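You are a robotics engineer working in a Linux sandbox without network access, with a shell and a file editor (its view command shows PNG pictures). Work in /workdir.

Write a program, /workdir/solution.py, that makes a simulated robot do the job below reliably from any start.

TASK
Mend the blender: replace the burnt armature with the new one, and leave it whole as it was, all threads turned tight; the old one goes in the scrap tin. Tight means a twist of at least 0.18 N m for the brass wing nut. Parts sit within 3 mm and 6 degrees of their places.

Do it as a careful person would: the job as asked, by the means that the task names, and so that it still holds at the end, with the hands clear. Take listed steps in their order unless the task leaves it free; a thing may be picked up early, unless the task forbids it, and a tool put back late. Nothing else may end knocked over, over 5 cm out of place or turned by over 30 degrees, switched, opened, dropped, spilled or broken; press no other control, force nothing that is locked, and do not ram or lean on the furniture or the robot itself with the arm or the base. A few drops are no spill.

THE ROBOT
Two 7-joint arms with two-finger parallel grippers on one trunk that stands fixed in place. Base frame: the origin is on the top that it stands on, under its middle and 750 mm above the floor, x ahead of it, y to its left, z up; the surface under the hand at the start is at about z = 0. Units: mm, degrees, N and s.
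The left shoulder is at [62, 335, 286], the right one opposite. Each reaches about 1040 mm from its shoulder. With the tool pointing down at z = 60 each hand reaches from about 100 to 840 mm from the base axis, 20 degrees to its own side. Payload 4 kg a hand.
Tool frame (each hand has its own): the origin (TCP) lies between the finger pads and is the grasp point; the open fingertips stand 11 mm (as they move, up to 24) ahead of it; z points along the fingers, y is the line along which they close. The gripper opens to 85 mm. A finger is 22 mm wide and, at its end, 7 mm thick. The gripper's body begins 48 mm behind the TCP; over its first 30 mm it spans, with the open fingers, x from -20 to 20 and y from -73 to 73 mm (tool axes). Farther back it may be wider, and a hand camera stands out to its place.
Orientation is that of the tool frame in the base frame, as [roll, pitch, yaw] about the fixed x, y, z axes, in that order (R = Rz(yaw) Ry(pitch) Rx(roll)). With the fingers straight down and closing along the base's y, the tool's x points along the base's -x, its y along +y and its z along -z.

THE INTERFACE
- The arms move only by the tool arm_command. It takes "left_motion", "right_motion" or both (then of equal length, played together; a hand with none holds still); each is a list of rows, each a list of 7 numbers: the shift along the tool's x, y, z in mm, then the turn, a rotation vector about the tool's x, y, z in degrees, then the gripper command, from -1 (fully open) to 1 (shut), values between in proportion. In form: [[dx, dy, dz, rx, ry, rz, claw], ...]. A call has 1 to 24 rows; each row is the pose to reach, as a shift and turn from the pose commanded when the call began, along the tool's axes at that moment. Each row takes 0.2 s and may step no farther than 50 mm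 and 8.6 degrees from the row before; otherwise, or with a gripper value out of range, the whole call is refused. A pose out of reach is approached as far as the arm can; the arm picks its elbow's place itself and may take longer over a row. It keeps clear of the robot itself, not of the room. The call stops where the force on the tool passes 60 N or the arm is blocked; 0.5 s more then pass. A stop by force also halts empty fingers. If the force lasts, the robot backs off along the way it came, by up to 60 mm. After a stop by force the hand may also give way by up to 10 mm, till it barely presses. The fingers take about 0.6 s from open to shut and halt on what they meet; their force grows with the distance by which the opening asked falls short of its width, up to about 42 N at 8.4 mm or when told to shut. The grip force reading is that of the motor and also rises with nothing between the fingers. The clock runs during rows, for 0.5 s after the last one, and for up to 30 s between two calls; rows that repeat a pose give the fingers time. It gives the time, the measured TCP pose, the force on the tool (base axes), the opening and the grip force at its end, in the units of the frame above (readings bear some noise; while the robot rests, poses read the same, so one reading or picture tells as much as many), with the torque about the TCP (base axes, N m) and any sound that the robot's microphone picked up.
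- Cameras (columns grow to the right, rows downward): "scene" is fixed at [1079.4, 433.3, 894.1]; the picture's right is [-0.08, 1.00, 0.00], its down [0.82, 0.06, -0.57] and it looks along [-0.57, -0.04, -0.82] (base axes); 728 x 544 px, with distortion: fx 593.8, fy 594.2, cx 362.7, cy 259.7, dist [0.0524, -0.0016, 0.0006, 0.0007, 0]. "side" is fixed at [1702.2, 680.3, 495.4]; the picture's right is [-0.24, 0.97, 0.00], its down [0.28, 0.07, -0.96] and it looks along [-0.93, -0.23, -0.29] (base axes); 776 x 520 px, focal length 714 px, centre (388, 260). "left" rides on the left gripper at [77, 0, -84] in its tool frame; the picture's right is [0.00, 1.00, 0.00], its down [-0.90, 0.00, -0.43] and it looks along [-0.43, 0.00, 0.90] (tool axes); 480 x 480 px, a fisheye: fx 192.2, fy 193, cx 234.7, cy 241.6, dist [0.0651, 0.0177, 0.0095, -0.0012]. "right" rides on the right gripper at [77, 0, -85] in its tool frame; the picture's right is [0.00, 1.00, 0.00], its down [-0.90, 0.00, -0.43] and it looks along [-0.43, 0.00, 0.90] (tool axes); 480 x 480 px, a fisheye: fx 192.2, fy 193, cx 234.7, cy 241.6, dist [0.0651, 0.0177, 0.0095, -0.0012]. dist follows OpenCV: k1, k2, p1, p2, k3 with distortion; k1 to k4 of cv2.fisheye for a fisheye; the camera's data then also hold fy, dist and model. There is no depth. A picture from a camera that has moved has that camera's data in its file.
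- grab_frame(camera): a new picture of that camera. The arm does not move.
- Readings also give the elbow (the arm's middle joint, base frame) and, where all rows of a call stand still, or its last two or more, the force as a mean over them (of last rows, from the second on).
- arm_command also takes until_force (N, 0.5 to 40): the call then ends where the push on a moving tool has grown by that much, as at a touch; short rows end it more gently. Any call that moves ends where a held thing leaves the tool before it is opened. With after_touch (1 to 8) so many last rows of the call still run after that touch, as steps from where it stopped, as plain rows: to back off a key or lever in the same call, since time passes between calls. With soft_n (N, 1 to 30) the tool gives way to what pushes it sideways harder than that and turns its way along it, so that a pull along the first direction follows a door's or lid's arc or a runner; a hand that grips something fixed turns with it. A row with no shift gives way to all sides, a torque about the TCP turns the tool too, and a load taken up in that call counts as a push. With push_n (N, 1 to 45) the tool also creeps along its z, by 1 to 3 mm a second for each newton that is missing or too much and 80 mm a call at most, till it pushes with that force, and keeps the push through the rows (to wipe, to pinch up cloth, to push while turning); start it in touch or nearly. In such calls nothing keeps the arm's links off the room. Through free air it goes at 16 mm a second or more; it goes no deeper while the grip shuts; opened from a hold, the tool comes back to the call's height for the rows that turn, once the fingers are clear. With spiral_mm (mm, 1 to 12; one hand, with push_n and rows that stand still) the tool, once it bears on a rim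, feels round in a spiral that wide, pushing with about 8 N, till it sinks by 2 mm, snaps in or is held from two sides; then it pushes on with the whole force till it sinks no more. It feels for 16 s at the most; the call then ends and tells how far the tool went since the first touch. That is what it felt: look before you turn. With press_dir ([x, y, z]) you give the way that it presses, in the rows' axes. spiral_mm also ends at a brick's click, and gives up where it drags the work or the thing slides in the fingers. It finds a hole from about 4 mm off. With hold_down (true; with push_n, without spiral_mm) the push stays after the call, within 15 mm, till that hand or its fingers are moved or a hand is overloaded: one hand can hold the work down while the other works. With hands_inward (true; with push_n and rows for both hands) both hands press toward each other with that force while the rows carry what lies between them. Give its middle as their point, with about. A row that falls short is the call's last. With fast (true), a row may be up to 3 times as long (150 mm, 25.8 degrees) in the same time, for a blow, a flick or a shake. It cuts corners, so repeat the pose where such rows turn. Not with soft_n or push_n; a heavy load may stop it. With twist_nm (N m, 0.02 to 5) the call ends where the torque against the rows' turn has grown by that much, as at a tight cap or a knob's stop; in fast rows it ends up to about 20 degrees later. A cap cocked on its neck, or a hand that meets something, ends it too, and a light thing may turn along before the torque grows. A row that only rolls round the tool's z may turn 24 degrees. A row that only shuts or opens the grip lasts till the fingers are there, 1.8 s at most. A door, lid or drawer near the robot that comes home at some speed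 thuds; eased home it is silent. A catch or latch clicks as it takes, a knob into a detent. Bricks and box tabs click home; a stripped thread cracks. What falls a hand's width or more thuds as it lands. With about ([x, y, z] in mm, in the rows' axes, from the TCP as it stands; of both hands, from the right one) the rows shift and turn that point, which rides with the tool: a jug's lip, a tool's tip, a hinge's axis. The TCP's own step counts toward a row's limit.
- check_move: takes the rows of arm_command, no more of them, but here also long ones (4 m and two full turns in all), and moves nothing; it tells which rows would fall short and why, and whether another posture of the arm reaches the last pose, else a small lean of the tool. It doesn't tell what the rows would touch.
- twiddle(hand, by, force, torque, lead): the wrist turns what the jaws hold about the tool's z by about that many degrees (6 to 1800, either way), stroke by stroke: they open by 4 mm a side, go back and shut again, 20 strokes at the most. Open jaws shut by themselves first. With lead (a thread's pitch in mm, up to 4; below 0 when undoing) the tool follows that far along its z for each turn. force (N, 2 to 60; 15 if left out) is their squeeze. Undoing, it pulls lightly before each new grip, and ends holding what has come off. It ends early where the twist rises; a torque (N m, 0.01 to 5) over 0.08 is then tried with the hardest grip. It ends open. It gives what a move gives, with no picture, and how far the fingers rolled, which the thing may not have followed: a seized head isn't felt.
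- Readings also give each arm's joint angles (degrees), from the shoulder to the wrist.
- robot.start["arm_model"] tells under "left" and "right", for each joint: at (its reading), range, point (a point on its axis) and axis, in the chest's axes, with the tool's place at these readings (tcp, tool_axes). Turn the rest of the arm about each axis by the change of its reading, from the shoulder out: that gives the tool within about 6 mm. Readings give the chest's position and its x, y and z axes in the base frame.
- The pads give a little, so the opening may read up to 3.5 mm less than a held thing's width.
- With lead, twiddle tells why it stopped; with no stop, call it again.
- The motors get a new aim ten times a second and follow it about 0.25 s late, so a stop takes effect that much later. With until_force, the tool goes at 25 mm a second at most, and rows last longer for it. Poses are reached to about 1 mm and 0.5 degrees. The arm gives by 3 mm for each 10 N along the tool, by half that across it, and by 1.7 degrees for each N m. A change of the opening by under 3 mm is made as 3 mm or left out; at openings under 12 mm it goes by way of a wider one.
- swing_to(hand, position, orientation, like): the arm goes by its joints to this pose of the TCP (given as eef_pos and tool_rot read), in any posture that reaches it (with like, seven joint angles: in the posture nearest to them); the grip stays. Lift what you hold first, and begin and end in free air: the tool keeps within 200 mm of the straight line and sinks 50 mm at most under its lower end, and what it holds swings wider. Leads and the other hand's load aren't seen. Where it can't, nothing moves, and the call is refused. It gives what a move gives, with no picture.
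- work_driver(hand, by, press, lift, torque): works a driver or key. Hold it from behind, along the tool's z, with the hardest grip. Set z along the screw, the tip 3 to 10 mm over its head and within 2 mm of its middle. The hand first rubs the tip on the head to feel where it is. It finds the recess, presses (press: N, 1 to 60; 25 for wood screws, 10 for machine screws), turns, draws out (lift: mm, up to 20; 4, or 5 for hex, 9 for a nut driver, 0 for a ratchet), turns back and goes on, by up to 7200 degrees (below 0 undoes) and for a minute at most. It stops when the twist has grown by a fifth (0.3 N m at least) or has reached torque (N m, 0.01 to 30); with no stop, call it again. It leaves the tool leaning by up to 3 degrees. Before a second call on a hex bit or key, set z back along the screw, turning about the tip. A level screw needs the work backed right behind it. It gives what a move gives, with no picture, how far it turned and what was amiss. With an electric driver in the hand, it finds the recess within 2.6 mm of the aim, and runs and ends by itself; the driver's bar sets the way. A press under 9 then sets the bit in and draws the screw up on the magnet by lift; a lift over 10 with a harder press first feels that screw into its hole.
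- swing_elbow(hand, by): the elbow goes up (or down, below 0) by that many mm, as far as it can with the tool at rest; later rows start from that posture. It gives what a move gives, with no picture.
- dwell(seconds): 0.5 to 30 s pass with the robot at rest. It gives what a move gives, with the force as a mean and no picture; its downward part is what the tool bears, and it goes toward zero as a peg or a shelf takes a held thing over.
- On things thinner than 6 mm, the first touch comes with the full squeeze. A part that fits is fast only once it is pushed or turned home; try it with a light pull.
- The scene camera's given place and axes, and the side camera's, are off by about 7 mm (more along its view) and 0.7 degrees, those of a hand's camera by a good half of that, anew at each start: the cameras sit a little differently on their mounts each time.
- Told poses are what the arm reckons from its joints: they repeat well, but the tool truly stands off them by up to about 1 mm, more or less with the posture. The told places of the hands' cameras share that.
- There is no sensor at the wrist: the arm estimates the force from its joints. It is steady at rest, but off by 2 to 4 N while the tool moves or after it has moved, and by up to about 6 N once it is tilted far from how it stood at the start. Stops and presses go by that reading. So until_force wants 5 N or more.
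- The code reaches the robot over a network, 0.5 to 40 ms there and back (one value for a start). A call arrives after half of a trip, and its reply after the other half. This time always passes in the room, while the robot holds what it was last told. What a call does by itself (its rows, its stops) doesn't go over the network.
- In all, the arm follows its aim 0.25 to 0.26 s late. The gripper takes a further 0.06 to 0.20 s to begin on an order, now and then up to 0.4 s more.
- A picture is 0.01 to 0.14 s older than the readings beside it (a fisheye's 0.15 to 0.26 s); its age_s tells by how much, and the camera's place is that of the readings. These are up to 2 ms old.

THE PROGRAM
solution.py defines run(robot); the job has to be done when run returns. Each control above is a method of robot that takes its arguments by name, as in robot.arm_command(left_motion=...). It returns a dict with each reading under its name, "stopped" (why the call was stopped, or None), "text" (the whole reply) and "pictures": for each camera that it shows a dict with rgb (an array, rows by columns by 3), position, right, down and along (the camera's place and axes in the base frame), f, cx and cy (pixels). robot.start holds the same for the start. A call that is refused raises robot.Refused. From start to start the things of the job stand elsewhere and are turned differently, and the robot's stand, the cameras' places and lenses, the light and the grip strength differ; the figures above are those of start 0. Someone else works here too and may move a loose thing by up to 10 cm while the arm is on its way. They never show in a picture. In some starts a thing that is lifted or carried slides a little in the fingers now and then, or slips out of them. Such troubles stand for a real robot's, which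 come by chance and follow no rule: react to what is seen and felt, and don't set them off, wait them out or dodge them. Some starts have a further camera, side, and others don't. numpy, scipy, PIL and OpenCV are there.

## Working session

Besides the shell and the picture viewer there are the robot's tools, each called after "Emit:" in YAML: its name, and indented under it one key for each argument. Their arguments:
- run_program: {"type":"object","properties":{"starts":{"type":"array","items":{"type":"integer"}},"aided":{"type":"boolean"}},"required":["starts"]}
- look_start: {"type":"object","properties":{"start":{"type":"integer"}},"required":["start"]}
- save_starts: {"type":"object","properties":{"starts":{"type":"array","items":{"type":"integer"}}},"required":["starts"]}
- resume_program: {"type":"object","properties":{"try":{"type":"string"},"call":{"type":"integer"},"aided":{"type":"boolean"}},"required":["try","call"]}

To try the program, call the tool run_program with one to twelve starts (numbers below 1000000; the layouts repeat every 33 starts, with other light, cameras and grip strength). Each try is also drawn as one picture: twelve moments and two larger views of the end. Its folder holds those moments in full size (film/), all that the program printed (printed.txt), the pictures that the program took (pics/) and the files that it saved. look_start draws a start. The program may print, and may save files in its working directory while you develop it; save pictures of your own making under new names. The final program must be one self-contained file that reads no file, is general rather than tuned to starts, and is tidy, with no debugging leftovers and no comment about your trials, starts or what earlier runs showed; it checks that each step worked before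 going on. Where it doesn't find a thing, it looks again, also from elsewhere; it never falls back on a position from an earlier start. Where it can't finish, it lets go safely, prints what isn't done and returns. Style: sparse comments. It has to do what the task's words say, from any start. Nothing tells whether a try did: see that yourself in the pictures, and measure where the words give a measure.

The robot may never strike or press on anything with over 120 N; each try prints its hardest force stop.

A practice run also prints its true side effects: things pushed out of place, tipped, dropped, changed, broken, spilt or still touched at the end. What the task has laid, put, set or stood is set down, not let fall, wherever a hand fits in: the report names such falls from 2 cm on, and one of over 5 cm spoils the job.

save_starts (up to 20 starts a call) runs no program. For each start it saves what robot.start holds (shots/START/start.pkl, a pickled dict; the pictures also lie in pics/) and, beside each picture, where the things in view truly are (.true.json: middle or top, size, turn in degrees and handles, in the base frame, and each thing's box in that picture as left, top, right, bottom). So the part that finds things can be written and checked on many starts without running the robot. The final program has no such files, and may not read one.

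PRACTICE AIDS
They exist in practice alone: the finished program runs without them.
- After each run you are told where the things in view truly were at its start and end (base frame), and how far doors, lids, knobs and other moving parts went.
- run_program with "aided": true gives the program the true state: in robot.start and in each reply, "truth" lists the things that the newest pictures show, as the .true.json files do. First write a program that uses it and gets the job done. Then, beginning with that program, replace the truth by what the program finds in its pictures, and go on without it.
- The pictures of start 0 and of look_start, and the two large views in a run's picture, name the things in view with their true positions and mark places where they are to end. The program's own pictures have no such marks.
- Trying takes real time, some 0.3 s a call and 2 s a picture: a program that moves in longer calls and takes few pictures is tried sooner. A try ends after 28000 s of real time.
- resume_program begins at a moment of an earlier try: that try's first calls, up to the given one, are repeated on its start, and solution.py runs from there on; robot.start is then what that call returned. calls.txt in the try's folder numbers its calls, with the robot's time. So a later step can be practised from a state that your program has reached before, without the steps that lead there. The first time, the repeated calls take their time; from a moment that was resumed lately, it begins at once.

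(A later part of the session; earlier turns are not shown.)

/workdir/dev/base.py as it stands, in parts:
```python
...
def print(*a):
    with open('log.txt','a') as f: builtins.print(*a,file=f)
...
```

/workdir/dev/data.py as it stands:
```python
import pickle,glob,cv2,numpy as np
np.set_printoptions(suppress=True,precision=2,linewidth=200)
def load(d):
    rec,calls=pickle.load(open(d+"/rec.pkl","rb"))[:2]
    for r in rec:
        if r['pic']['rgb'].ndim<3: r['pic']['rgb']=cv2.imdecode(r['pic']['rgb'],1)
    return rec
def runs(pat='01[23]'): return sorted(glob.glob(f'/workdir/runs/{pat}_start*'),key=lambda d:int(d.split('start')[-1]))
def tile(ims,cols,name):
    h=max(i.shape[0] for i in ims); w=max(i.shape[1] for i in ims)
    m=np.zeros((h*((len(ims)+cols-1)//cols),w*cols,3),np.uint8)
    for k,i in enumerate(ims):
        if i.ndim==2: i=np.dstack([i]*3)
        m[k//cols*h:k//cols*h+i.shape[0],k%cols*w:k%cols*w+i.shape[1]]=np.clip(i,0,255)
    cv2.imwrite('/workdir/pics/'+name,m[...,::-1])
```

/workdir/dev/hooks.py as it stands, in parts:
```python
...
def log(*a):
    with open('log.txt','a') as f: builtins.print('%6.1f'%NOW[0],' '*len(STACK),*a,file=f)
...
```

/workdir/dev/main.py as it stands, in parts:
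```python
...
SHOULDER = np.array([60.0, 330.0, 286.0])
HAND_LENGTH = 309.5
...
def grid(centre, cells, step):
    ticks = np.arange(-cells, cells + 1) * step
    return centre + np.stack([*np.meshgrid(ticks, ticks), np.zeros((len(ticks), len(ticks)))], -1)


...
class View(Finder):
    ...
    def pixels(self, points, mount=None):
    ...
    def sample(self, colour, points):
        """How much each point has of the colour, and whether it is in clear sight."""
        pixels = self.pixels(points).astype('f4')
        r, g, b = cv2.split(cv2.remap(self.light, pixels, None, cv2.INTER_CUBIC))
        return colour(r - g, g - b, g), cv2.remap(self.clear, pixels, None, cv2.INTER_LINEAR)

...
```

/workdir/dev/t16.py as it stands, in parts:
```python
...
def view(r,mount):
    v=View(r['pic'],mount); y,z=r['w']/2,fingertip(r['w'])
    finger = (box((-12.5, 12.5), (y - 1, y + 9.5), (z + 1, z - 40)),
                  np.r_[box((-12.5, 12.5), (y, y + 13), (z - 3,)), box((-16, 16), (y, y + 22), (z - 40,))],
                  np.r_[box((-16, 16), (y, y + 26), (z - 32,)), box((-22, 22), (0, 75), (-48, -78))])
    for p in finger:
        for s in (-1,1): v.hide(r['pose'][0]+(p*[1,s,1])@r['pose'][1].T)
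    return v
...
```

```bash
cd /workdir && cat runs/02[012]_start*/log.txt | awk '/> (take_off|put_on)/{cur=$NF} /> (seize)/{cur=$3" "$4" "$5" seized"} /> (find )/{cur="x"} / \. #/{ for(i=1;i<=NF;i++) if($i=="w"){w=$(i+1); g=substr($(i+2),2)+0}; if(g>8) c[cur" w="w]++ } END{for(k in c) print k,c[k]}' | sort | awk '{k=$0; sub(/ w=.*/,"",k); v=$0; sub(/.* w=/,"",v); sub(/ /,"x",v); a[k]=a[k]" "v} END{for(k in a) print k":"a[k]}' | sort
```

```text
armature: 0.0x69 7.9x126 8.0x224 8.1x49 8.2x14
bracket: 25.8x35 25.9x99 26.0x161 26.1x80
coupler: 0.0x83 32.3x9 32.7x90 32.8x339 32.9x47
fan: 16.6x3 16.7x67 16.8x262 16.9x48
nut: 12.2x14 12.3x7 12.4x28 12.5x80 12.7x417 12.8x1669 12.9x730 13.0x413 13.1x7 13.2x76 13.3x48 13.6x8 13.7x2
seize burnt armature seized: 7.6x58 7.8x28 8.0x16 8.1x41
seize cooling fan seized: 0.0x1 43.3x8 44.7x1 45.1x4 45.6x7 46.0x4 46.8x16
seize first wing seized: 28.5x5
seize jar coupler seized: 0.0x2 31.2x6 31.6x5 32.7x10 32.8x16 32.9x12 33.2x2 33.3x5
seize new armature seized: 20.8x1 7.6x22 7.8x49 8.0x52 8.1x19
seize second wing seized: 0.0x1 12.8x2 13.2x2 20.0x4 28.3x5 29.2x32 29.3x22 29.6x12 3.1x4 3.6x1 5.2x1
seize top bracket seized: 23.7x6 23.9x18 24.1x6
seize water slinger seized: 25.8x5 27.3x4
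slinger: 27.2x1 27.7x4 27.9x87 28.0x53 28.1x177
x: 12.5x1 12.8x42 12.9x43 13.2x4 27.1x6 28.0x7 28.1x1
```

```bash
cd /workdir && cat > dev/lg.sh <<'E'
#!/bin/sh
# lg.sh run 'from-regex' nlines
sed -n "/$2/,\$p" /workdir/runs/$1/log.txt | grep -v '^ *\[' | sed 's/  */ /g; s/\[ /[/g; s/ \]/]/g; s/arm_c //' | cut -c1-${4:-170} | head -$3
E
dev/lg.sh 021_start2 ' 824.2 .*FOUND' 28 150; echo; dev/lg.sh 021_start1 '1268.8 .*FOUND' 18 150
```

```text
 824.2 FOUND second wing nut -128 [489.1 417.8 0.] -135 TRUE [([488.0, 417.0, 6.0], 128)]
 824.2 = plan_grip second wing nut (-315.00,[0. -0. 0.])
 824.2 > seize second wing nut -315.00 [0. -0. 0.]
 827.7 . #619 [472.3 434.6 120.8] y-45 F [0.9 0.3 1.2] Tz 0.0 w 44.4 g0 
 833.0 . #620 [482.1 424.5 199.9] y-204 F [0.4 0.3 0.1] Tz 0.17 w 44.4 g0 
 837.6 . #621 [488.5 417.8 69.5] y-315 F [0.1 0.9 -0.7] Tz 0.01 w 44.4 g0 
 840.7 . #622 [488.9 417.3 24.5] y-315 F [0.5 -0.7 0.7] Tz 0.16 w 44.4 g0 
 842.3 . #623 [489. 417.7 24.7] y-315 F [0.7 -1. -0.5] Tz 0.16 w 29.2 g41 
 844.5 . #624 [489.4 418. 69.6] y-315 F [1.2 0. -2.2] Tz -0.06 w 29.2 g41 
 844.5 = seize True
 844.5 > lay_down second wing nut False
 844.5 = free_spot second wing nut (((-162.94,[0. 0. 0.]),(-342.94,[-0. 0. 0.])),((-192.94,[0. 0. 0.]),(-12.94,[0. 0. -0.])),((-132.94,[0. 0. 0.]),(-3
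 848.8 . #625 [484.9 544.5 89.6] y-253 F [1.2 -0.1 -0.2] Tz 0.06 w 29.2 g41 
 854.2 . #626 [484.8 543.6 24.6] y-253 F [-0.1 0.2 2.8] Tz 0.02 w 29.2 g41 STOP
 854.2 = touch [485.1 544.3 24.6] 0.05
 855.9 . #627 [485. 544.1 69.8] y-253 F [1.2 -1. -0.4] Tz 0.03 w 44.0 g0 
 855.9 > find second wing nut
 857.6 . #628 [484.7 544.3 200.2] y-253 F [1.4 0.5 0.5] Tz 0.07 w 44.0 g0 
 858.7 . #629 [484.9 544.2 200.] y-253 F [1.5 0.5 0.4] Tz 0.08 w 85.1 g0 
 862.5 . #630 [430.7 517.2 239.7] y-153 F [0.7 1.6 0.4] Tz -0.05 w 85.1 g0 
 863.2 . #631 swing [430.8 517.3 239.5] y-153 F [0.7 1.6 0.4] Tz -0.04 w 85.1 g0 
 864.1 . #632 [430.8 517.4 239.5] y-153 F [0.7 1.7 0.4] Tz -0.05 w 85.1 g0 
 864.1 . pic 67
 864.1 = search ((.,3.50,360,(([[0. 6.6 0.]
 872.7 . #634 [475.2 523.5 111.1] y-295 F [0.8 -0.1 1.1] Tz 0.12 w 85.1 g0 
 873.6 . #635 [474.9 523.8 110.8] y-295 F [1. 0.3 1.2] Tz 0.11 w 85.1 g0 
 873.6 . pic 68
 877.6 . #637 [501.1 527.9 105.5] y-225 F [1.4 -0.1 -0.1] Tz 0.05 w 85.1 g0 

1268.8 FOUND cooling fan -180 [424.8 424. 0.] 352 TRUE [([425.0, 424.0, 10.0], 180)]
1268.8 = plan_grip cooling fan (352.00,[0. -0. 0.])
1268.8 > seize cooling fan 352.00 [0. -0. 0.]
1271.5 . #686 [403.7 445.3 131.] y-44 F [0.2 0.5 0.4] Tz -0.2 w 62.8 g0 
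1274.6 . #687 [424.9 424.6 75.9] y-8 F [0.1 0.4 1.2] Tz 0.09 w 62.8 g0 
1277.7 . #688 [424.9 424. 31.5] y-8 F [-0.4 0.3 1.4] Tz 0.01 w 62.8 g0 
1279.4 . #689 [425.1 423.9 31.6] y-8 F [-0.1 0.2 1.6] Tz 0.0 w 46.8 g34 
1281.5 . #690 [425.4 424. 76.7] y-8 F [1.4 -2.7 0.9] Tz -0.23 w 46.8 g34 
1281.5 = seize True
1281.5 > lay_down cooling fan False
1281.5 ? check every row is in reach
1281.5 = free_spot cooling fan (((197.05,[0. 0. 0.]),(197.05,[-8.8 28.7 -0.])),((167.05,[0. 0. 0.]),(167.05,[6.7 29.2 -0.])),((227.05,[0. 0. 0.]),(227
1286.8 . #692 [424.3 424. 87.5] y-103 F [-0.1 -0.2 1.6] Tz 0.05 w 46.8 g34 
1291.7 . #693 [425. 424. 31.8] y-103 F [-0.1 -1.2 2.3] Tz -0.02 w 46.8 g34 STOP
1292.8 . #694 [425. 424. 31.7] y-103 F [-0.1 -1.7 1.9] Tz 0.1 w 46.8 g34 STOP
1292.8 = touch [424.8 424. 22.5] 9.23
1294.6 . #695 [424.9 423.8 76.2] y-103 F [2.6 -0.7 0.] Tz -0.09 w 63.2 g0 
1294.6 > find cooling fan
```

```bash
cd /workdir && dev/lg.sh 021_start2 '1539.9 .*FOUND' 24 130; echo; dev/lg.sh 021_start1 '1733.4 .*FOUND' 18 130; cat dev/t16.py | head -30
```

```text
1539.9 FOUND burnt armature 90 [441.6 331.3 0.] -103 TRUE [([445.0, 349.0, 20.0], 90)]
1539.9 ? check every row is in reach
1539.9 > seize burnt armature -103.00 [56.5 -13. 0.]
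1542.8 . #1065 [402.7 369. 183.9] y-45 F [-1.2 0.1 1.] Tz 0.09 w 24.1 g0 
1547.7 . #1066 [437.2 312. 67.9] y-103 F [-0.8 -1.3 -0.3] Tz 0.09 w 24.1 g0 
1550.8 . #1067 [436.8 311.6 22.4] y-103 F [0.4 -2.4 -0.9] Tz 0.29 w 24.1 g0 
1551.9 . #1068 [436.7 311.6 22.5] y-103 F [-0.1 -2.6 -0.5] Tz 0.36 w 8.1 g40 
1554.0 . #1069 [436.8 311.3 67.7] y-103 F [-1.9 -2. -5.] Tz 0.08 w 7.8 g40 
1554.0 = seize True
1554.0 > stand_in_motor burnt armature
1559.5 . #1070 [539. 427.3 295.] y-178 F [-2.6 -0.8 -5.5] Tz 0.01 w 8.1 g41 
1561.8 . #1071 [597.9 493.5 294.9] y-225 F [-1.6 -1.7 -4.7] Tz -0.15 w 7.8 g41 
1561.8 > insert burnt armature [597.3 493. 128.2]
1566.3 . #1072 [597.3 492.8 201.6] y-225 F [-2.3 -1.8 -4.1] Tz -0.01 w 7.8 g41 
1569.4 . #1073 [598.5 491.9 172.9] y-225 F [0.2 -1.2 -4.6] Tz -0.16 w 8.1 g40 STOP
1571.7 . #1074 [599.9 490.4 159.7] y-225 F [-3.1 -0.5 -2.5] Tz -0.11 w 8.1 g40 STOP
1573.3 . #1075 [603.3 486.8 156.] y-225 F [-1.6 -1.7 -2.3] Tz 0.13 w 8.1 g41 STOP
1575.4 . #1076 [602.8 487.1 202.9] y-225 F [-1.5 -0.5 -5.3] Tz 0.18 w 7.8 g41 
1576.3 . #1077 swing [598.5 492.3 202.] y-225 F [-1.6 -1.5 -4.6] Tz -0.38 w 7.8 g41 
1577.2 . #1078 [597. 493.6 202.1] y-225 F [-1. -1.8 -4.1] Tz -0.28 w 7.8 g40 
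1580.3 . #1079 [597. 493.6 173.8] y-225 F [-0.5 -1. -4.9] Tz 0.11 w 7.8 g41 STOP
1582.4 . #1080 [598. 492.7 160.9] y-225 F [-0.9 -2.7 -1.3] Tz -0.15 w 8.1 g41 STOP
1584.0 . #1081 [599.7 491.2 159.5] y-224 F [-1. -1.8 -2.3] Tz 0.1 w 8.1 g40 STOP
1586.1 . #1082 [599.1 491.4 202.2] y-224 F [-1.4 -0.5 -5.2] Tz -0.01 w 8.1 g41 

1733.4 FOUND burnt armature 90 [605.3 675. 0.] 228 TRUE [([618.0, 689.0, 20.0], 90)]
1733.4 ? check every row is in reach
1733.4 > seize burnt armature 228.00 [43.1 -38.8 0.]
1736.4 . #913 [564.8 713.3 184.3] y-44 F [2.4 -1.4 3.1] Tz -0.01 w 24.4 g0 
1741.7 . #914 [591.7 660.3 112.1] y-132 F [2.6 -1.3 2.9] Tz 0.45 w 24.4 g0 
1742.6 . #915 [591.4 660. 67.4] y-132 F [3.7 -1.5 1.9] Tz 0.54 w 24.4 g0 
1745.8 . #916 [592.3 659.5 23.3] y-132 F [2.3 -1.7 2.4] Tz 0.31 w 24.4 g0 
1746.9 . #917 [592.3 659.5 23.3] y-132 F [2.4 -1.3 2.3] Tz 0.31 w 8.0 g34 
1749.0 . #918 [591.4 659.7 67.9] y-132 F [2.5 -0.9 -0.8] Tz 0.21 w 8.0 g34 
1749.0 = seize True
1749.0 > stand_in_motor burnt armature
1754.3 . #919 [595. 542.2 295.1] y-194 F [0.6 -0.3 -1.5] Tz -0.04 w 8.0 g34 
1756.2 . #920 [596.4 490.7 294.7] y-224 F [2.7 1.1 -0.9] Tz 0.05 w 8.0 g34 
1756.2 > insert burnt armature [596.5 491.3 128.2]
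1760.8 . #921 [596.5 491.4 201.9] y-224 F [3.9 -1. -0.9] Tz 0.09 w 8.0 g34 
1762.7 . #922 [597.5 490.5 191.8] y-224 F [4.1 -2.1 -0.4] Tz 0.1 w 7.6 g34 STOP
1766.0 . #923 [600.4 487.8 160.3] y-224 F [2.8 -1.1 0.7] Tz -0.01 w 8.0 g33 STOP
1767.7 . #924 [602.9 485.2 158.] y-224 F [3.3 -0.7 0.8] Tz 0.03 w 8.0 g34 STOP
from data import *
import pickle,sys, main as M
from main import *
cal=pickle.load(open('cal.pkl','rb'))
K=dict(coupler=COUPLER,slinger=SLINGER,nut=NUT,bracket=BRACKET,fan=FAN)
def view(r,mount):
    v=View(r['pic'],mount); y,z=r['w']/2,fingertip(r['w'])
    finger = (box((-12.5, 12.5), (y - 1, y + 9.5), (z + 1, z - 40)),
                  np.r_[box((-12.5, 12.5), (y, y + 13), (z - 3,)), box((-16, 16), (y, y + 22), (z - 40,))],
                  np.r_[box((-16, 16), (y, y + 26), (z - 32,)), box((-22, 22), (0, 75), (-48, -78))])
    for p in finger:
        for s in (-1,1): v.hide(r['pose'][0]+(p*[1,s,1])@r['pose'][1].T)
    return v
if __name__=='__main__':
  A=[];B=[];S=[]
  for d in runs():
    rec=load(d); mount=cal[d][:6]; a=[];b=[];s=[]
    for i,r in enumerate(rec):
        if r['tag'].startswith('low '):
            k=K[r['tag'].split()[1]]; p,R=r['pose']; yaw=bearing(-R[:,0])
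            foot=p+k.grip*R[:,2]
            yaws=yaw+(np.r_[np.arange(-8,8.1,1)-22.5,np.arange(-8,8.1,1)+22.5] if k is NUT else np.zeros(1))
            one=view(r,mount).match(k.look,foot,yaws,6,0.2); a.append((one.place-foot)@R[:,0]); s.append(one.score)
            q=rec[i+1]; spot=at_height(q['pose'][0],0)
            one=view(q,mount).locate(k.look,spot,8,0.25); b.append((one.place-spot)@R[:,0]); s.append(one.score)
    print(d[-7:],np.round(a,1),np.round(b,1),np.round(s[4:8],2)); A.append(a);B.append(b);S.append(s)
  A=np.array(A);B=np.array(B)
  for X in (A,B):
    m=np.median(A,1,keepdims=True); print('part effect',np.median(X-m,0),'sd',np.std(X-m,0))
  print(np.min(S,0), rec[10]['pose'][0],rec[11]['pose'][0])
```

```bash
cd /workdir && ls runs/021_start2 runs/021_start2/film; dev/lg.sh 021_start3 '1352.2 .*RESULT' 30 200 | tail -14; dev/lg.sh 021_start0 ' 947.9 .*DROP' 32 200 | tail -14
```

```text
runs/021_start2:
calls.txt
film
film.png
log.txt
pics
printed.txt
rec.pkl
solution.py

runs/021_start2/film:
00_0s.png
01_60s.png
02_110s.png
03_181s.png
04_290s.png
05_446s.png
06_688s.png
07_854s.png
08_1055s.png
09_1304s.png
10_1608s.png
11_1941s.png
1377.3 EXC take_off Stuck('the arm does not get through')
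1377.3 RESULT FAILED cooling fan Stuck('the arm does not get through')
1377.3 > withdraw 
1377.3 > park cooling fan
1377.3 = free_spot cooling fan (((117.90,[0. 0. 0.]),(117.90,[0. 0. 0.])),((27.90,[0. 0. 0.]),(27.90,[0. 0. 0.])),((207.90,[0. 0. 0.]),(207.90,[0. 0. 0.])),((-62.10,[0. 0. 0.]),(-62.10,[0. 0. 0.])),((
1380.0 . #720 [425. 465.4 206.8] y-242 F [1.9 1.1 -0.5] Tz -0.08 w 16.7 g18 !! ['hardest press of base, trunk or arm so far: 61 N']
1380.7 . #721 swing [425.2 464.1 206.] y-242 F [1. 1.7 -0.2] Tz -0.07 w 16.7 g18 !! ['hardest press of base, trunk or arm so far: 61 N']
1381.6 . #722 [425.2 464.2 206.] y-242 F [1. 1.8 -0.2] Tz -0.08 w 16.7 g19 !! ['hardest press of base, trunk or arm so far: 61 N']
1381.6 . pic 110
1381.6 = is_bare [425.3 464.2 0.] 24 True
1383.3 . #724 [425.3 464.1 93.3] y-242 F [1.3 1.3 0.] Tz -0.09 w 16.7 g19 !! ['hardest press of base, trunk or arm so far: 61 N']
1385.4 . #725 [425. 463.9 53.8] y-242 F [0.2 0.1 0.2] Tz -0.01 w 16.7 g19 !! ['hardest press of base, trunk or arm so far: 61 N']
1386.3 . #726 [425.1 464. 54.] y-242 F [0.2 0.1 0.1] Tz -0.01 w 16.7 g18 !! ['hardest press of base, trunk or arm so far: 61 N']
1386.3 . pic 111
 974.8 . #754 [607.6 513. 420.8] y-45 F [0.5 -1. 1.8] Tz -0.01 w 85.2 g0 
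 975.9 . #755 [607.6 512.8 421.2] y-45 F [0.4 -1.1 2.1] Tz 0.01 w 85.2 g0 
 975.9 . pic 84
 980.0 . #757 [610. 499.7 422.] y-135 F [0.3 -0.9 0.1] Tz -0.08 w 85.2 g0 !! ['left hand out of reach, approached as far as the arm can: row 15 (row 15: joint 6 at its end (1 is at the shoulder); shor
 980.8 . #758 swing [610. 499.6 422.] y-135 F [0.3 -0.8 0.3] Tz -0.08 w 85.2 g0 !! ['left hand out of reach, approached as far as the arm can: row 1']
 981.5 . #759 swing [610. 499.7 422.2] y-135 F [0.2 -0.8 0.3] Tz -0.07 w 85.2 g0 
 983.1 . #760 [613.5 501. 421.1] y-135 F [-0.2 -0.1 1.8] Tz -0.2 w 85.2 g0 !! ['left hand out of reach, approached as far as the arm can: row 5 (row 5: joint 6 at its end (1 is at the shoulder); short
 983.9 . #761 swing [613.5 501. 421.3] y-135 F [-0.3 -0.1 2.] Tz -0.19 w 85.2 g0 !! ['left hand out of reach, approached as far as the arm can: row 1']
 984.7 . #762 swing [612.5 500.9 420.5] y-135 F [0.6 0.1 2.3] Tz -0.16 w 85.2 g0 
 984.7 EXC find Stuck('the arm does not get through')
 984.7 EXC stand_up Stuck('the arm does not get through')
 984.7 EXC retrieve Stuck('the arm does not get through')
 984.7 EXC take_off Stuck('the arm does not get through')
 984.7 RESULT FAILED top bracket Stuck('the arm does not get through')
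```

```bash
cd /workdir && dev/lg.sh 021_start3 '1352.2 .*RESULT' 17 260 | tail -6; grep -h -B3 -m1 'hardest' runs/021_start0/log.txt | sed 's/  */ /g' | cut -c1-260; grep -l hardest runs/02[02]*/log.txt
```

```text
1370.5 . #717 [595.5 493.7 206.5] y-135 F [1.3 1.4 -0.3] Tz -0.15 w 16.7 g19 
1370.5 = lift_off True
1370.5 = free_spot cooling fan (((131.11,[0. 0. 0.])),((248.68,[0. 0. 0.])),((220.18,[0. 0. 0.]))) ([415.3 464.2 0.],131.11,[0. 0. 0.])
1376.2 . #718 [415.1 463.5 168.9] y-242 F [0.2 1.3 2.5] Tz -0.13 w 16.7 g19 STOP !! ['the left upper arm leant on something, up to 73 N', 'hardest press of base, trunk or arm so far: 61 N', 'stopped in row 23 (left hand): the arm was blocked (upper arm on some
1377.3 . #719 [415.1 464.6 168.8] y-242 F [0.1 0.6 1.6] Tz 0.0 w 16.7 g18 !! ['the left upper arm leant on something, up to 11 N', 'hardest press of base, trunk or arm so far: 61 N']
1377.3 EXC take_off Stuck('the arm does not get through')
```

View /workdir/runs/021_start2/film/10_1608s.png

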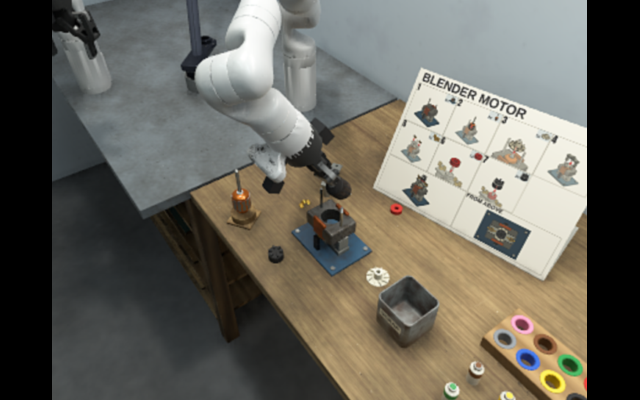

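```bash
cd /workdir/dev && cat > t40.py <<'E'
from data import *
from main import *
import sys
for d in runs(sys.argv[1]):
    calls=[c for c in pickle.load(open(d+'/rec.pkl','rb'))[1] if 'left_elbow' in c]
    z=np.array([c['left_elbow'][2] for c in calls]); print(d[-10:],'min',z.min(),'pct',np.percentile(z,[1,5,50]))
    last=-99
    for i,c in enumerate(calls):
        if z[i]<330 and i-last>8:
            last=i
            R=Rotation.from_euler('xyz',c['left_tool_rot'],degrees=True).as_matrix(); w=np.array(c['left_eef_pos'])-HAND_LENGTH*R[:,2]
            print('   t',c['t'],'tcp',np.round(c['left_eef_pos']),'lean %.0f'%np.degrees(np.arccos(-R[2,2])),'wrist',w.round(),'%.0f'%np.linalg.norm(w-SHOULDER),'elbow',np.round(c['left_elbow']),np.round(c['left_joint angles']))
E
python t40.py 021; python t40.py 022 | head -20; python - <<'E'
import pickle,numpy as np
s=pickle.load(open('/workdir/runs/022_start17/rec.pkl','rb'))[2]
m=s['arm_model']['left']; print(m if not isinstance(m,dict) else {k:(v if k!='joints' else [ (j['range']) for j in v]) for k,v in m.items()})
E
```

```text
021_start0 min 418.1 pct [465.03 475.   591.85]
021_start1 min 277.0 pct [371.93 432.85 560.5 ]
   t 203.1 tcp [626. 365.  22.] lean 60 wrist [442. 168. 175.] 430 elbow [240. -50. 277.] [ 66.  90.  71. 112. -99.  12.   1.]
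   t 863.8 tcp [450. 484.  21.] lean 62 wrist [388. 218. 166.] 367 elbow [266. -36. 304.] [ 62.  87.  62. 124. -30.  12. -79.]
021_start2 min 234.9 pct [389.91 466.9  556.  ]
   t 257.3 tcp [656. 370.  87.] lean 60 wrist [733. 114. 242.] 708 elbow [420. 113. 272.] [  33.   91.   84.   33.  -28.  102. -102.]
021_start3 min 196.0 pct [236.68 415.07 556.1 ]
   t 793.9 tcp [576. 334.  21.] lean 62 wrist [390. 134. 166.] 402 elbow [199. -66. 315.] [ 72.  85.  62. 117. -57.   1. -42.]
   t 851.0 tcp [526. 364. 132.] lean 62 wrist [607. 103. 277.] 592 elbow [313.  -7. 293.] [ 55.  88.  88.  75. -26.  86. -90.]
   t 972.6 tcp [526. 364.  87.] lean 62 wrist [606. 104. 233.] 593 elbow [311.  -5. 240.] [ 55.  95.  92.  75. -34.  87. -88.]
   t 1033.8 tcp [526. 365.  87.] lean 62 wrist [606. 103. 232.] 594 elbow [311.  -5. 243.] [ 55.  95.  90.  75. -33.  87. -89.]
   t 1155.3 tcp [526. 364.  87.] lean 62 wrist [605. 103. 232.] 593 elbow [310.  -5. 237.] [ 55.  96.  92.  75. -34.  88. -88.]
   t 1310.7 tcp [551. 303.  62.] lean 58 wrist [494.  47. 225.] 522 elbow [215. -59. 327.] [ 70.  84.  72.  92. -21.  53. -88.]
22_start17 min 464.0 pct [467.   472.95 538.  ]
22_start22 min 408.0 pct [424.95 469.98 528.45]
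22_start24 min 430.9 pct [436.93 440.   550.  ]
22_start25 min 418.0 pct [434.98 470.1  532.9 ]
22_start30 min 391.1 pct [446.83 472.   535.  ]
2_start100 min 460.2 pct [467.9 475.9 533. ]
2_start103 min 464.0 pct [466.9  478.08 539.  ]
2_start104 min 419.9 pct [437.56 469.95 539.  ]
2_start108 min 466.0 pct [468.9 477.  549.8]
2_start109 min 445.1 pct [458.9 472.  540. ]
2_start110 min 433.9 pct [449.57 473.   528.9 ]
2_start111 min 385.8 pct [402.69 473.54 537.  ]
{'at': [-26.88, 23.56, 22.42, 72.96, -8.82, 85.16, -131.62], 'range': [[-175.0, 175.0], [-126.0, 126.0], [-175.0, 175.0], [2.0, 145.0], [-175.0, 175.0], [-117.0, 117.0], [-175.0, 175.0]], 'point': [[60.0, 330.0, -128.3], [57.6, 334.8, 0.0], [129.7, 378.5, 192.9], [209.4, 412.3, 384.7], [352.0, 563.2, 366.1], [422.3, 642.0, 357.1], [422.4, 641.8, 189.7]], 'axis': [[0.0, 0.0, -1.0], [-0.4522, 0.8919, 0.0], [0.3566, 0.1808, 0.9166], [-0.7298, 0.6664, 0.1525], [0.6622, 0.7446, -0.0847], [-0.7473, 0.6645, -0.0003], [-0.0001, -0.0005, -1.0]], 'slides': [False, False, False, False, False, False, False], 'tcp': [422.4, 641.7, 47.6], 'tool_axes': [[-1.0, 0.0004, 0.0001], [0.0004, 1.0, -0.0005], [-0.0001, -0.0005, -1.0]]}
```

```bash
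cd /workdir/dev && cat > t41.py <<'E'
from data import *
from main import *
for d in runs('021'):
    calls=[c for c in pickle.load(open(d+'/rec.pkl','rb'))[1] if 'left_elbow' in c]
    for i,c in enumerate(calls):
        if 'leant' in c['text'] or (c['stopped'] and ('60' in c['stopped'] or 'blocked' in c['stopped'])):
          for c in calls[i-1:i+1]:
            R=Rotation.from_euler('xyz',c['left_tool_rot'],degrees=True).as_matrix(); w=np.array(c['left_eef_pos'])-HAND_LENGTH*R[:,2]
            print(d[-2:],'t',c['t'],'tcp',np.round(c['left_eef_pos']),'lean %.0f'%np.degrees(np.arccos(-R[2,2])),'wrist',w.round(),'%.0f'%np.linalg.norm(w-SHOULDER),'elbow',np.round(c['left_elbow']),np.round(c['left_joint angles']),'R elbow',np.round(c['right_elbow']),np.round(c['right_eef_pos']))
          print(c['stopped'])
    E=np.array([c['left_elbow'] for c in calls]); print('min elbow x,y',E[E[:,0].argmin()],E[E[:,1].argmin()], 'min dist axis',np.hypot(E[:,0],E[:,1]).min())
for d in runs('022'):
    calls=[c for c in pickle.load(open(d+'/rec.pkl','rb'))[1] if 'left_elbow' in c]
    E=np.array([c['left_elbow'] for c in calls]); print(d[-3:],'min elbow x,y',E[E[:,0].argmin()],E[E[:,1].argmin()],E[E[:,1].argmax()], 'min dist axis %.0f'%np.hypot(E[:,0],E[:,1]).min(),np.round(calls[-1]['right_elbow']),np.round(calls[-1]['right_eef_pos']))
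E
python t41.py
```

```text
t0 t 122.0 tcp [486. 508.  36.] lean 25 wrist [365. 560. 317.] 384 elbow [196. 600. 579.] [-62.  46. -36. 118.  21.   9. 152.] R elbow [ 112. -300.  702.] [ 369. -120.  386.]
t0 t 123.4 tcp [484. 515.  46.] lean 25 wrist [361. 564. 325.] 383 elbow [185. 599. 584.] [-64.  45. -37. 118.  21.  10. 152.] R elbow [ 112. -300.  702.] [ 369. -120.  386.]
stopped in row 1 (left hand): the force on the tool passed its limit at 60 N (the readings are from after the stop); the commanded pose is now the measured one
min elbow x,y [ 97.1 538.2 650.1] [189.9 101.  613.9] min dist axis 193.2097306038182
min elbow x,y [ 72.1 360.8 705. ] [147. -79. 336.] min dist axis 79.52615921820946
min elbow x,y [ 70.9 339.  706. ] [243. -41. 364.] min dist axis 88.05475569212602
t3 t 1370.5 tcp [596. 494. 206.] lean 0 wrist [596. 493. 516.] 606 elbow [355. 303. 585.] [  7.  44.  48.  71. -32.  78.  -5.] R elbow [ 130. -290.  699.] [ 376. -120.  293.]
t3 t 1376.2 tcp [415. 464. 169.] lean 54 wrist [194. 580. 351.] 290 elbow [ 37. 579. 625.] [-94.  37. -43. 135. -72.  31. 175.] R elbow [ 130. -290.  699.] [ 376. -120.  294.]
stopped in row 23 (left hand): the arm was blocked (upper arm on something outside); the commanded pose is now the measured one
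t3 t 1376.2 tcp [415. 464. 169.] lean 54 wrist [194. 580. 351.] 290 elbow [ 37. 579. 625.] [-94.  37. -43. 135. -72.  31. 175.] R elbow [ 130. -290.  699.] [ 376. -120.  294.]
t3 t 1377.3 tcp [415. 465. 169.] lean 54 wrist [194. 580. 351.] 291 elbow [ 37. 579. 625.] [-94.  37. -43. 135. -72.  31. 175.] R elbow [ 130. -290.  699.] [ 376. -120.  294.]
None
min elbow x,y [ 26.9 327.  705. ] [199.1 -66.2 315. ] min dist axis 161.50049535527748
t17 min elbow x,y [130.9 286.9 697.9] [257.1 190.2 630. ] [296.8 627.  467. ] min dist axis 294 [ 119. -295.  701.] [ 372. -120.  331.]
t22 min elbow x,y [129.  297.  700.1] [356.1 192.6 552.1] [297.8 626.8 466. ] min dist axis 287 [ 126. -291.  700.] [ 373. -120.  294.]
t24 min elbow x,y [ 37.1 398.  701. ] [404.  242.9 512.1] [255.2 658.9 461.1] min dist axis 380 [ 131. -293.  699.] [ 376. -120.  294.]
t25 min elbow x,y [155.  299.  694.9] [412.  199.1 476. ] [298.  626.1 468.9] min dist axis 292 [ 121. -293.  701.] [ 373. -120.  319.]
t30 min elbow x,y [168.  401.1 686. ] [373.   69.1 391.1] [297.8 628.9 463. ] min dist axis 269 [ 127. -288.  699.] [ 375. -120.  294.]
100 min elbow x,y [ 36.8 406.  699.1] [404.8 183.  477. ] [298.1 627.9 464. ] min dist axis 331 [ 118. -295.  701.] [ 376. -120.  344.]
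103 min elbow x,y [ 92.9 345.1 704.9] [355.1 183.  547.8] [298.1 625.9 466.9] min dist axis 254 [ 120. -295.  701.] [ 370. -120.  317.]
104 min elbow x,y [ 88.9 279.  703.1] [345.1 199.1 565.9] [297.  627.2 468. ] min dist axis 292 [ 112. -300.  702.] [ 370. -120.  393.]
108 min elbow x,y [ 79.1 327.  705.8] [372.  141.9 496.8] [298.2 626.1 468. ] min dist axis 250 [ 111. -299.  702.] [ 370. -120.  398.]
109 min elbow x,y [ 69.9 361.9 705.1] [168.1 182.9 665. ] [297.  625.3 469. ] min dist axis 248 [ 123. -293.  700.] [ 377. -120.  323.]
110 min elbow x,y [120.  332.1 702. ] [388.  113.1 434.9] [298.8 628.2 463. ] min dist axis 271 [ 120. -295.  701.] [ 371. -120.  322.]
111 min elbow x,y [111.  340.  702.8] [375.1 144.1 493.1] [297.  628.9 462.9] min dist axis 290 [ 123. -293.  700.] [ 376. -120.  316.]
```

View /workdir/start0/pics/000_side.png

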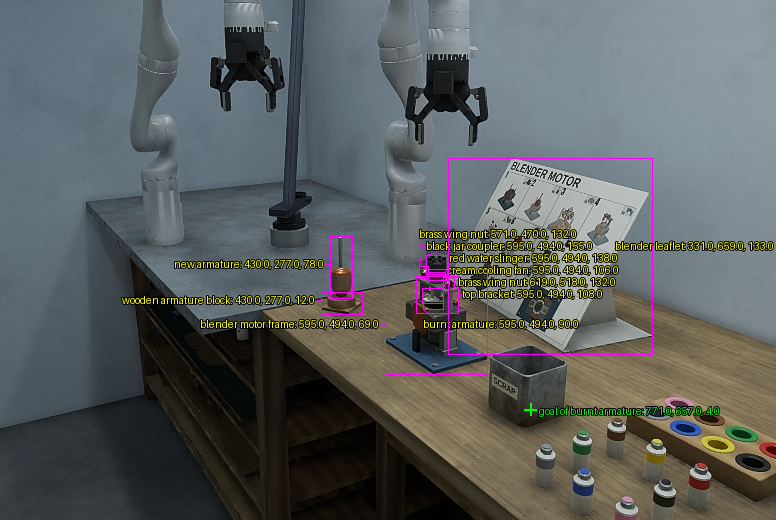

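```bash
cd /workdir && for d in runs/022_start*; do grep -A9 '> is_scrapped' $d/log.txt | grep -m1 'locate' | sed 's/  */ /g' | cut -c1-120; done; cd dev; cat > t42.py <<'E'
from data import *
from main import *
from t16 import view
ims=[]
for d in runs('022'):
    rec=load(d)
    r=[r for r in rec if 'is_scrapped' in r['tag']][0]
    v=view(r,r['mount']); c=v.pixels(np.array([768,657,50.])).astype(int)
    ims.append(cv2.resize(r['pic']['rgb'][max(c[1]-80,0):c[1]+80,c[0]-80:c[0]+80],None,fx=1.5,fy=1.5))
tile(ims,6,'a.png')
E
python t42.py
```

```text
 520.3 = locate black [770.5 657.7 0. ] 30 1 <0.54 [768.5 658.7 0. ] 0.0>
 479.9 = locate black [770.8 656.1 0. ] 30 1 <0.52 [769.8 656.1 0. ] 0.0>
 482.7 = locate black [770.2 658.6 0. ] 30 1 <0.51 [768.2 660.6 0. ] 0.0>
 490.3 = locate black [771.4 654.5 0. ] 30 1 <0.53 [769.4 656.5 0. ] 0.0>
 484.6 = locate black [770.8 656.5 0. ] 30 1 <0.56 [769.8 655.5 0. ] 0.0>
 480.2 = locate black [772.7 656.1 0. ] 30 1 <0.41 [772.7 659.1 0. ] 0.0>
 476.8 = locate black [772.5 656.8 0. ] 30 1 <0.48 [769.5 655.8 0. ] 0.0>
 477.3 = locate black [772.4 656.9 0. ] 30 1 <0.42 [773.4 650.9 0. ] 0.0>
 493.4 = locate black [773.1 656.2 0. ] 30 1 <0.52 [768.1 653.2 0. ] 0.0>
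 526.7 = locate black [770.1 656.9 0. ] 30 1 <0.46 [774.1 651.9 0. ] 0.0>
 483.0 = locate black [770.3 657.6 0. ] 30 1 <0.28 [779.3 652.6 0. ] 0.0>
 487.1 = locate black [770.6 658.7 0. ] 30 1 <0.54 [769.6 656.7 0. ] 0.0>
```

View /workdir/pics/a.png

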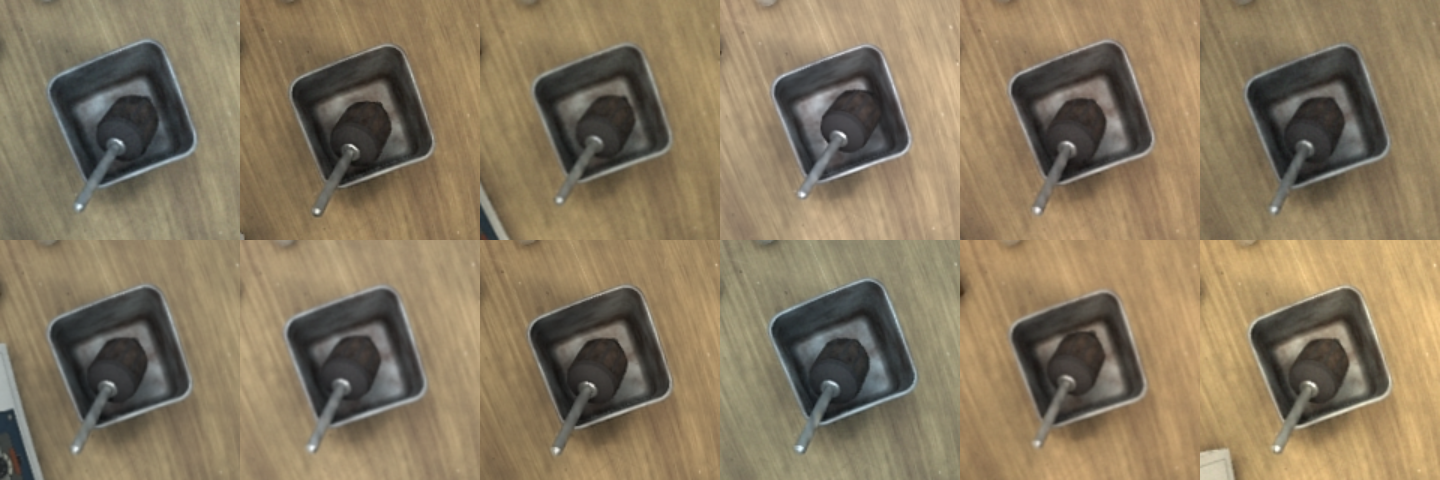

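```bash
cd /workdir/dev && cat > t42.py <<'E'
from data import *
from main import *
from t16 import view
for d in runs('022'):
    rec=load(d)
    r=[r for r in rec if 'is_scrapped' in r['tag']][0]
    v=view(r,r['mount']); a,_=v.sample(lambda r,y,b:b,grid(np.array([768,657,4.]),12,1)); b,_=v.sample(lambda r,y,b:b,grid(np.array([768,657,4.]),24,1))
    print(d[-4:],np.percentile(a,[10,50,90]),np.percentile(b,[80,95]))
E
python t42.py; grep -n 'foot\|not_wood\|ARMATURE_RESTS\|BLOCK_FLOOR\|is ARMATURE' main.py | cut -c1-150
```

```text
rt17 [-1.01 -0.77 -0.66] [-0.62 -0.09]
rt22 [-0.97 -0.81 -0.67] [-0.67 -0.06]
rt24 [-0.92 -0.74 -0.65] [-0.57 -0.11]
rt25 [-0.89 -0.72 -0.22] [-0.34 -0.11]
rt30 [-1.02 -0.84 -0.69] [-0.67 -0.04]
t100 [-1.02 -0.85 -0.68] [-0.49 -0.07]
t103 [-0.99 -0.79 -0.68] [-0.61 -0.1 ]
t104 [-1.09 -0.85 -0.71] [-0.36 -0.07]
t108 [-0.98 -0.81 -0.68] [-0.67 -0.12]
t109 [-0.99 -0.81 -0.69] [-0.69 -0.11]
t110 [-1.   -0.8  -0.69] [-0.44 -0.1 ]
t111 [-0.94 -0.77 -0.66] [-0.66 -0.12]
124:def not_wood(red, yellow, bright):
198:# seat: height of the part's foot on the motor; grip: height of the TCP over that foot
199:Kind = namedtuple('Kind', 'seat grip width opening radius height look tilt lean foot', defaults=(0, 0, UPRIGHT))
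210:BLOCK_FLOOR = 10
223:        foot = -at_height(handle * axes[:, 2], points[:, 2].min())
224:        look = Look(colour, 3.5, 360, [(piece @ axes.T + foot, role) for piece, role in pieces])
225:        grip = foot[2] + handle * axes[2, 2] - depth + fingertip(width)
227:        kinds.append(Kind(None, grip, width, width + 16, radius, np.ptp(points[:, 2]), look, tilt, lean, foot))
243:ARMATURE_RESTS = rests_of(not_wood, [(drum(4, 0, 136), SOLID), (np.r_[drum(20, 28, 62), drum(14, 17, 73)], SOLID)],
260:        self.foot = None  # in the tool frame, while it is held askew
448:            footprint = np.zeros(heights.shape, 'u1')
450:            cv2.fillConvexPoly(footprint, cv2.convexHull(outline), 1, shift=4)
451:            heights = np.maximum(heights, footprint * float(points[:, 2].max()))
461:    return ndimage.maximum_filter(heights, footprint=apart(grid(UPRIGHT, by // CELL, CELL), UPRIGHT) <= by + 1)
580:        self.burnt = Part('burnt armature', ARMATURE, ARMATURE_RESTS)
581:        self.new = Part('new armature', ARMATURE, [ARMATURE, *ARMATURE_RESTS])
604:        if arm.load and arm.load.kind is ARMATURE:
724:        around = self.motor.place + BLOCK_FLOOR * UP
744:            guesses = [(rest, floor) for rest in part.rests for floor in ((BLOCK_FLOOR,) if rest is ARMATURE else floors)]
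747:            if one.score > (0.33 if kind is NUT or kind is ARMATURE else 0.42):
756:        if part.rest is ARMATURE:
763:        foot = self.arm.position + part.kind.grip * self.arm.axes[:, 2]
764:        one = view.match(part.kind.look, foot, [self.arm.aim.yaw - lead * (part.kind is NUT)], 6, 0.2)
765:        return (one.place - foot) @ self.arm.axes[:, 0] if one.score > 0.4 else np.inf
950:            near = part.place[2] + kind.grip + (48 if kind is ARMATURE else 35)
969:            if kind is ARMATURE:
981:        """Gets back a part that has left the fingers: from the motor into the hand, or else onto its foot."""
1004:            if rest is ARMATURE:
1011:            if turning and part.kind is ARMATURE:
1030:        part.foot = (part.place + turn(part.yaw) @ rest.foot - arm.position) @ arm.axes
1054:        seat = self.on_motor(0, 0, ARMATURE.seat) - tool_axes(yaw, lean) @ part.foot
1209:        top, slack = (STUD_TOP, 2.2) if kind is NUT else (STATOR_TOP + 6, 5) if kind is ARMATURE else (SHAFT_TOP, 13)
```

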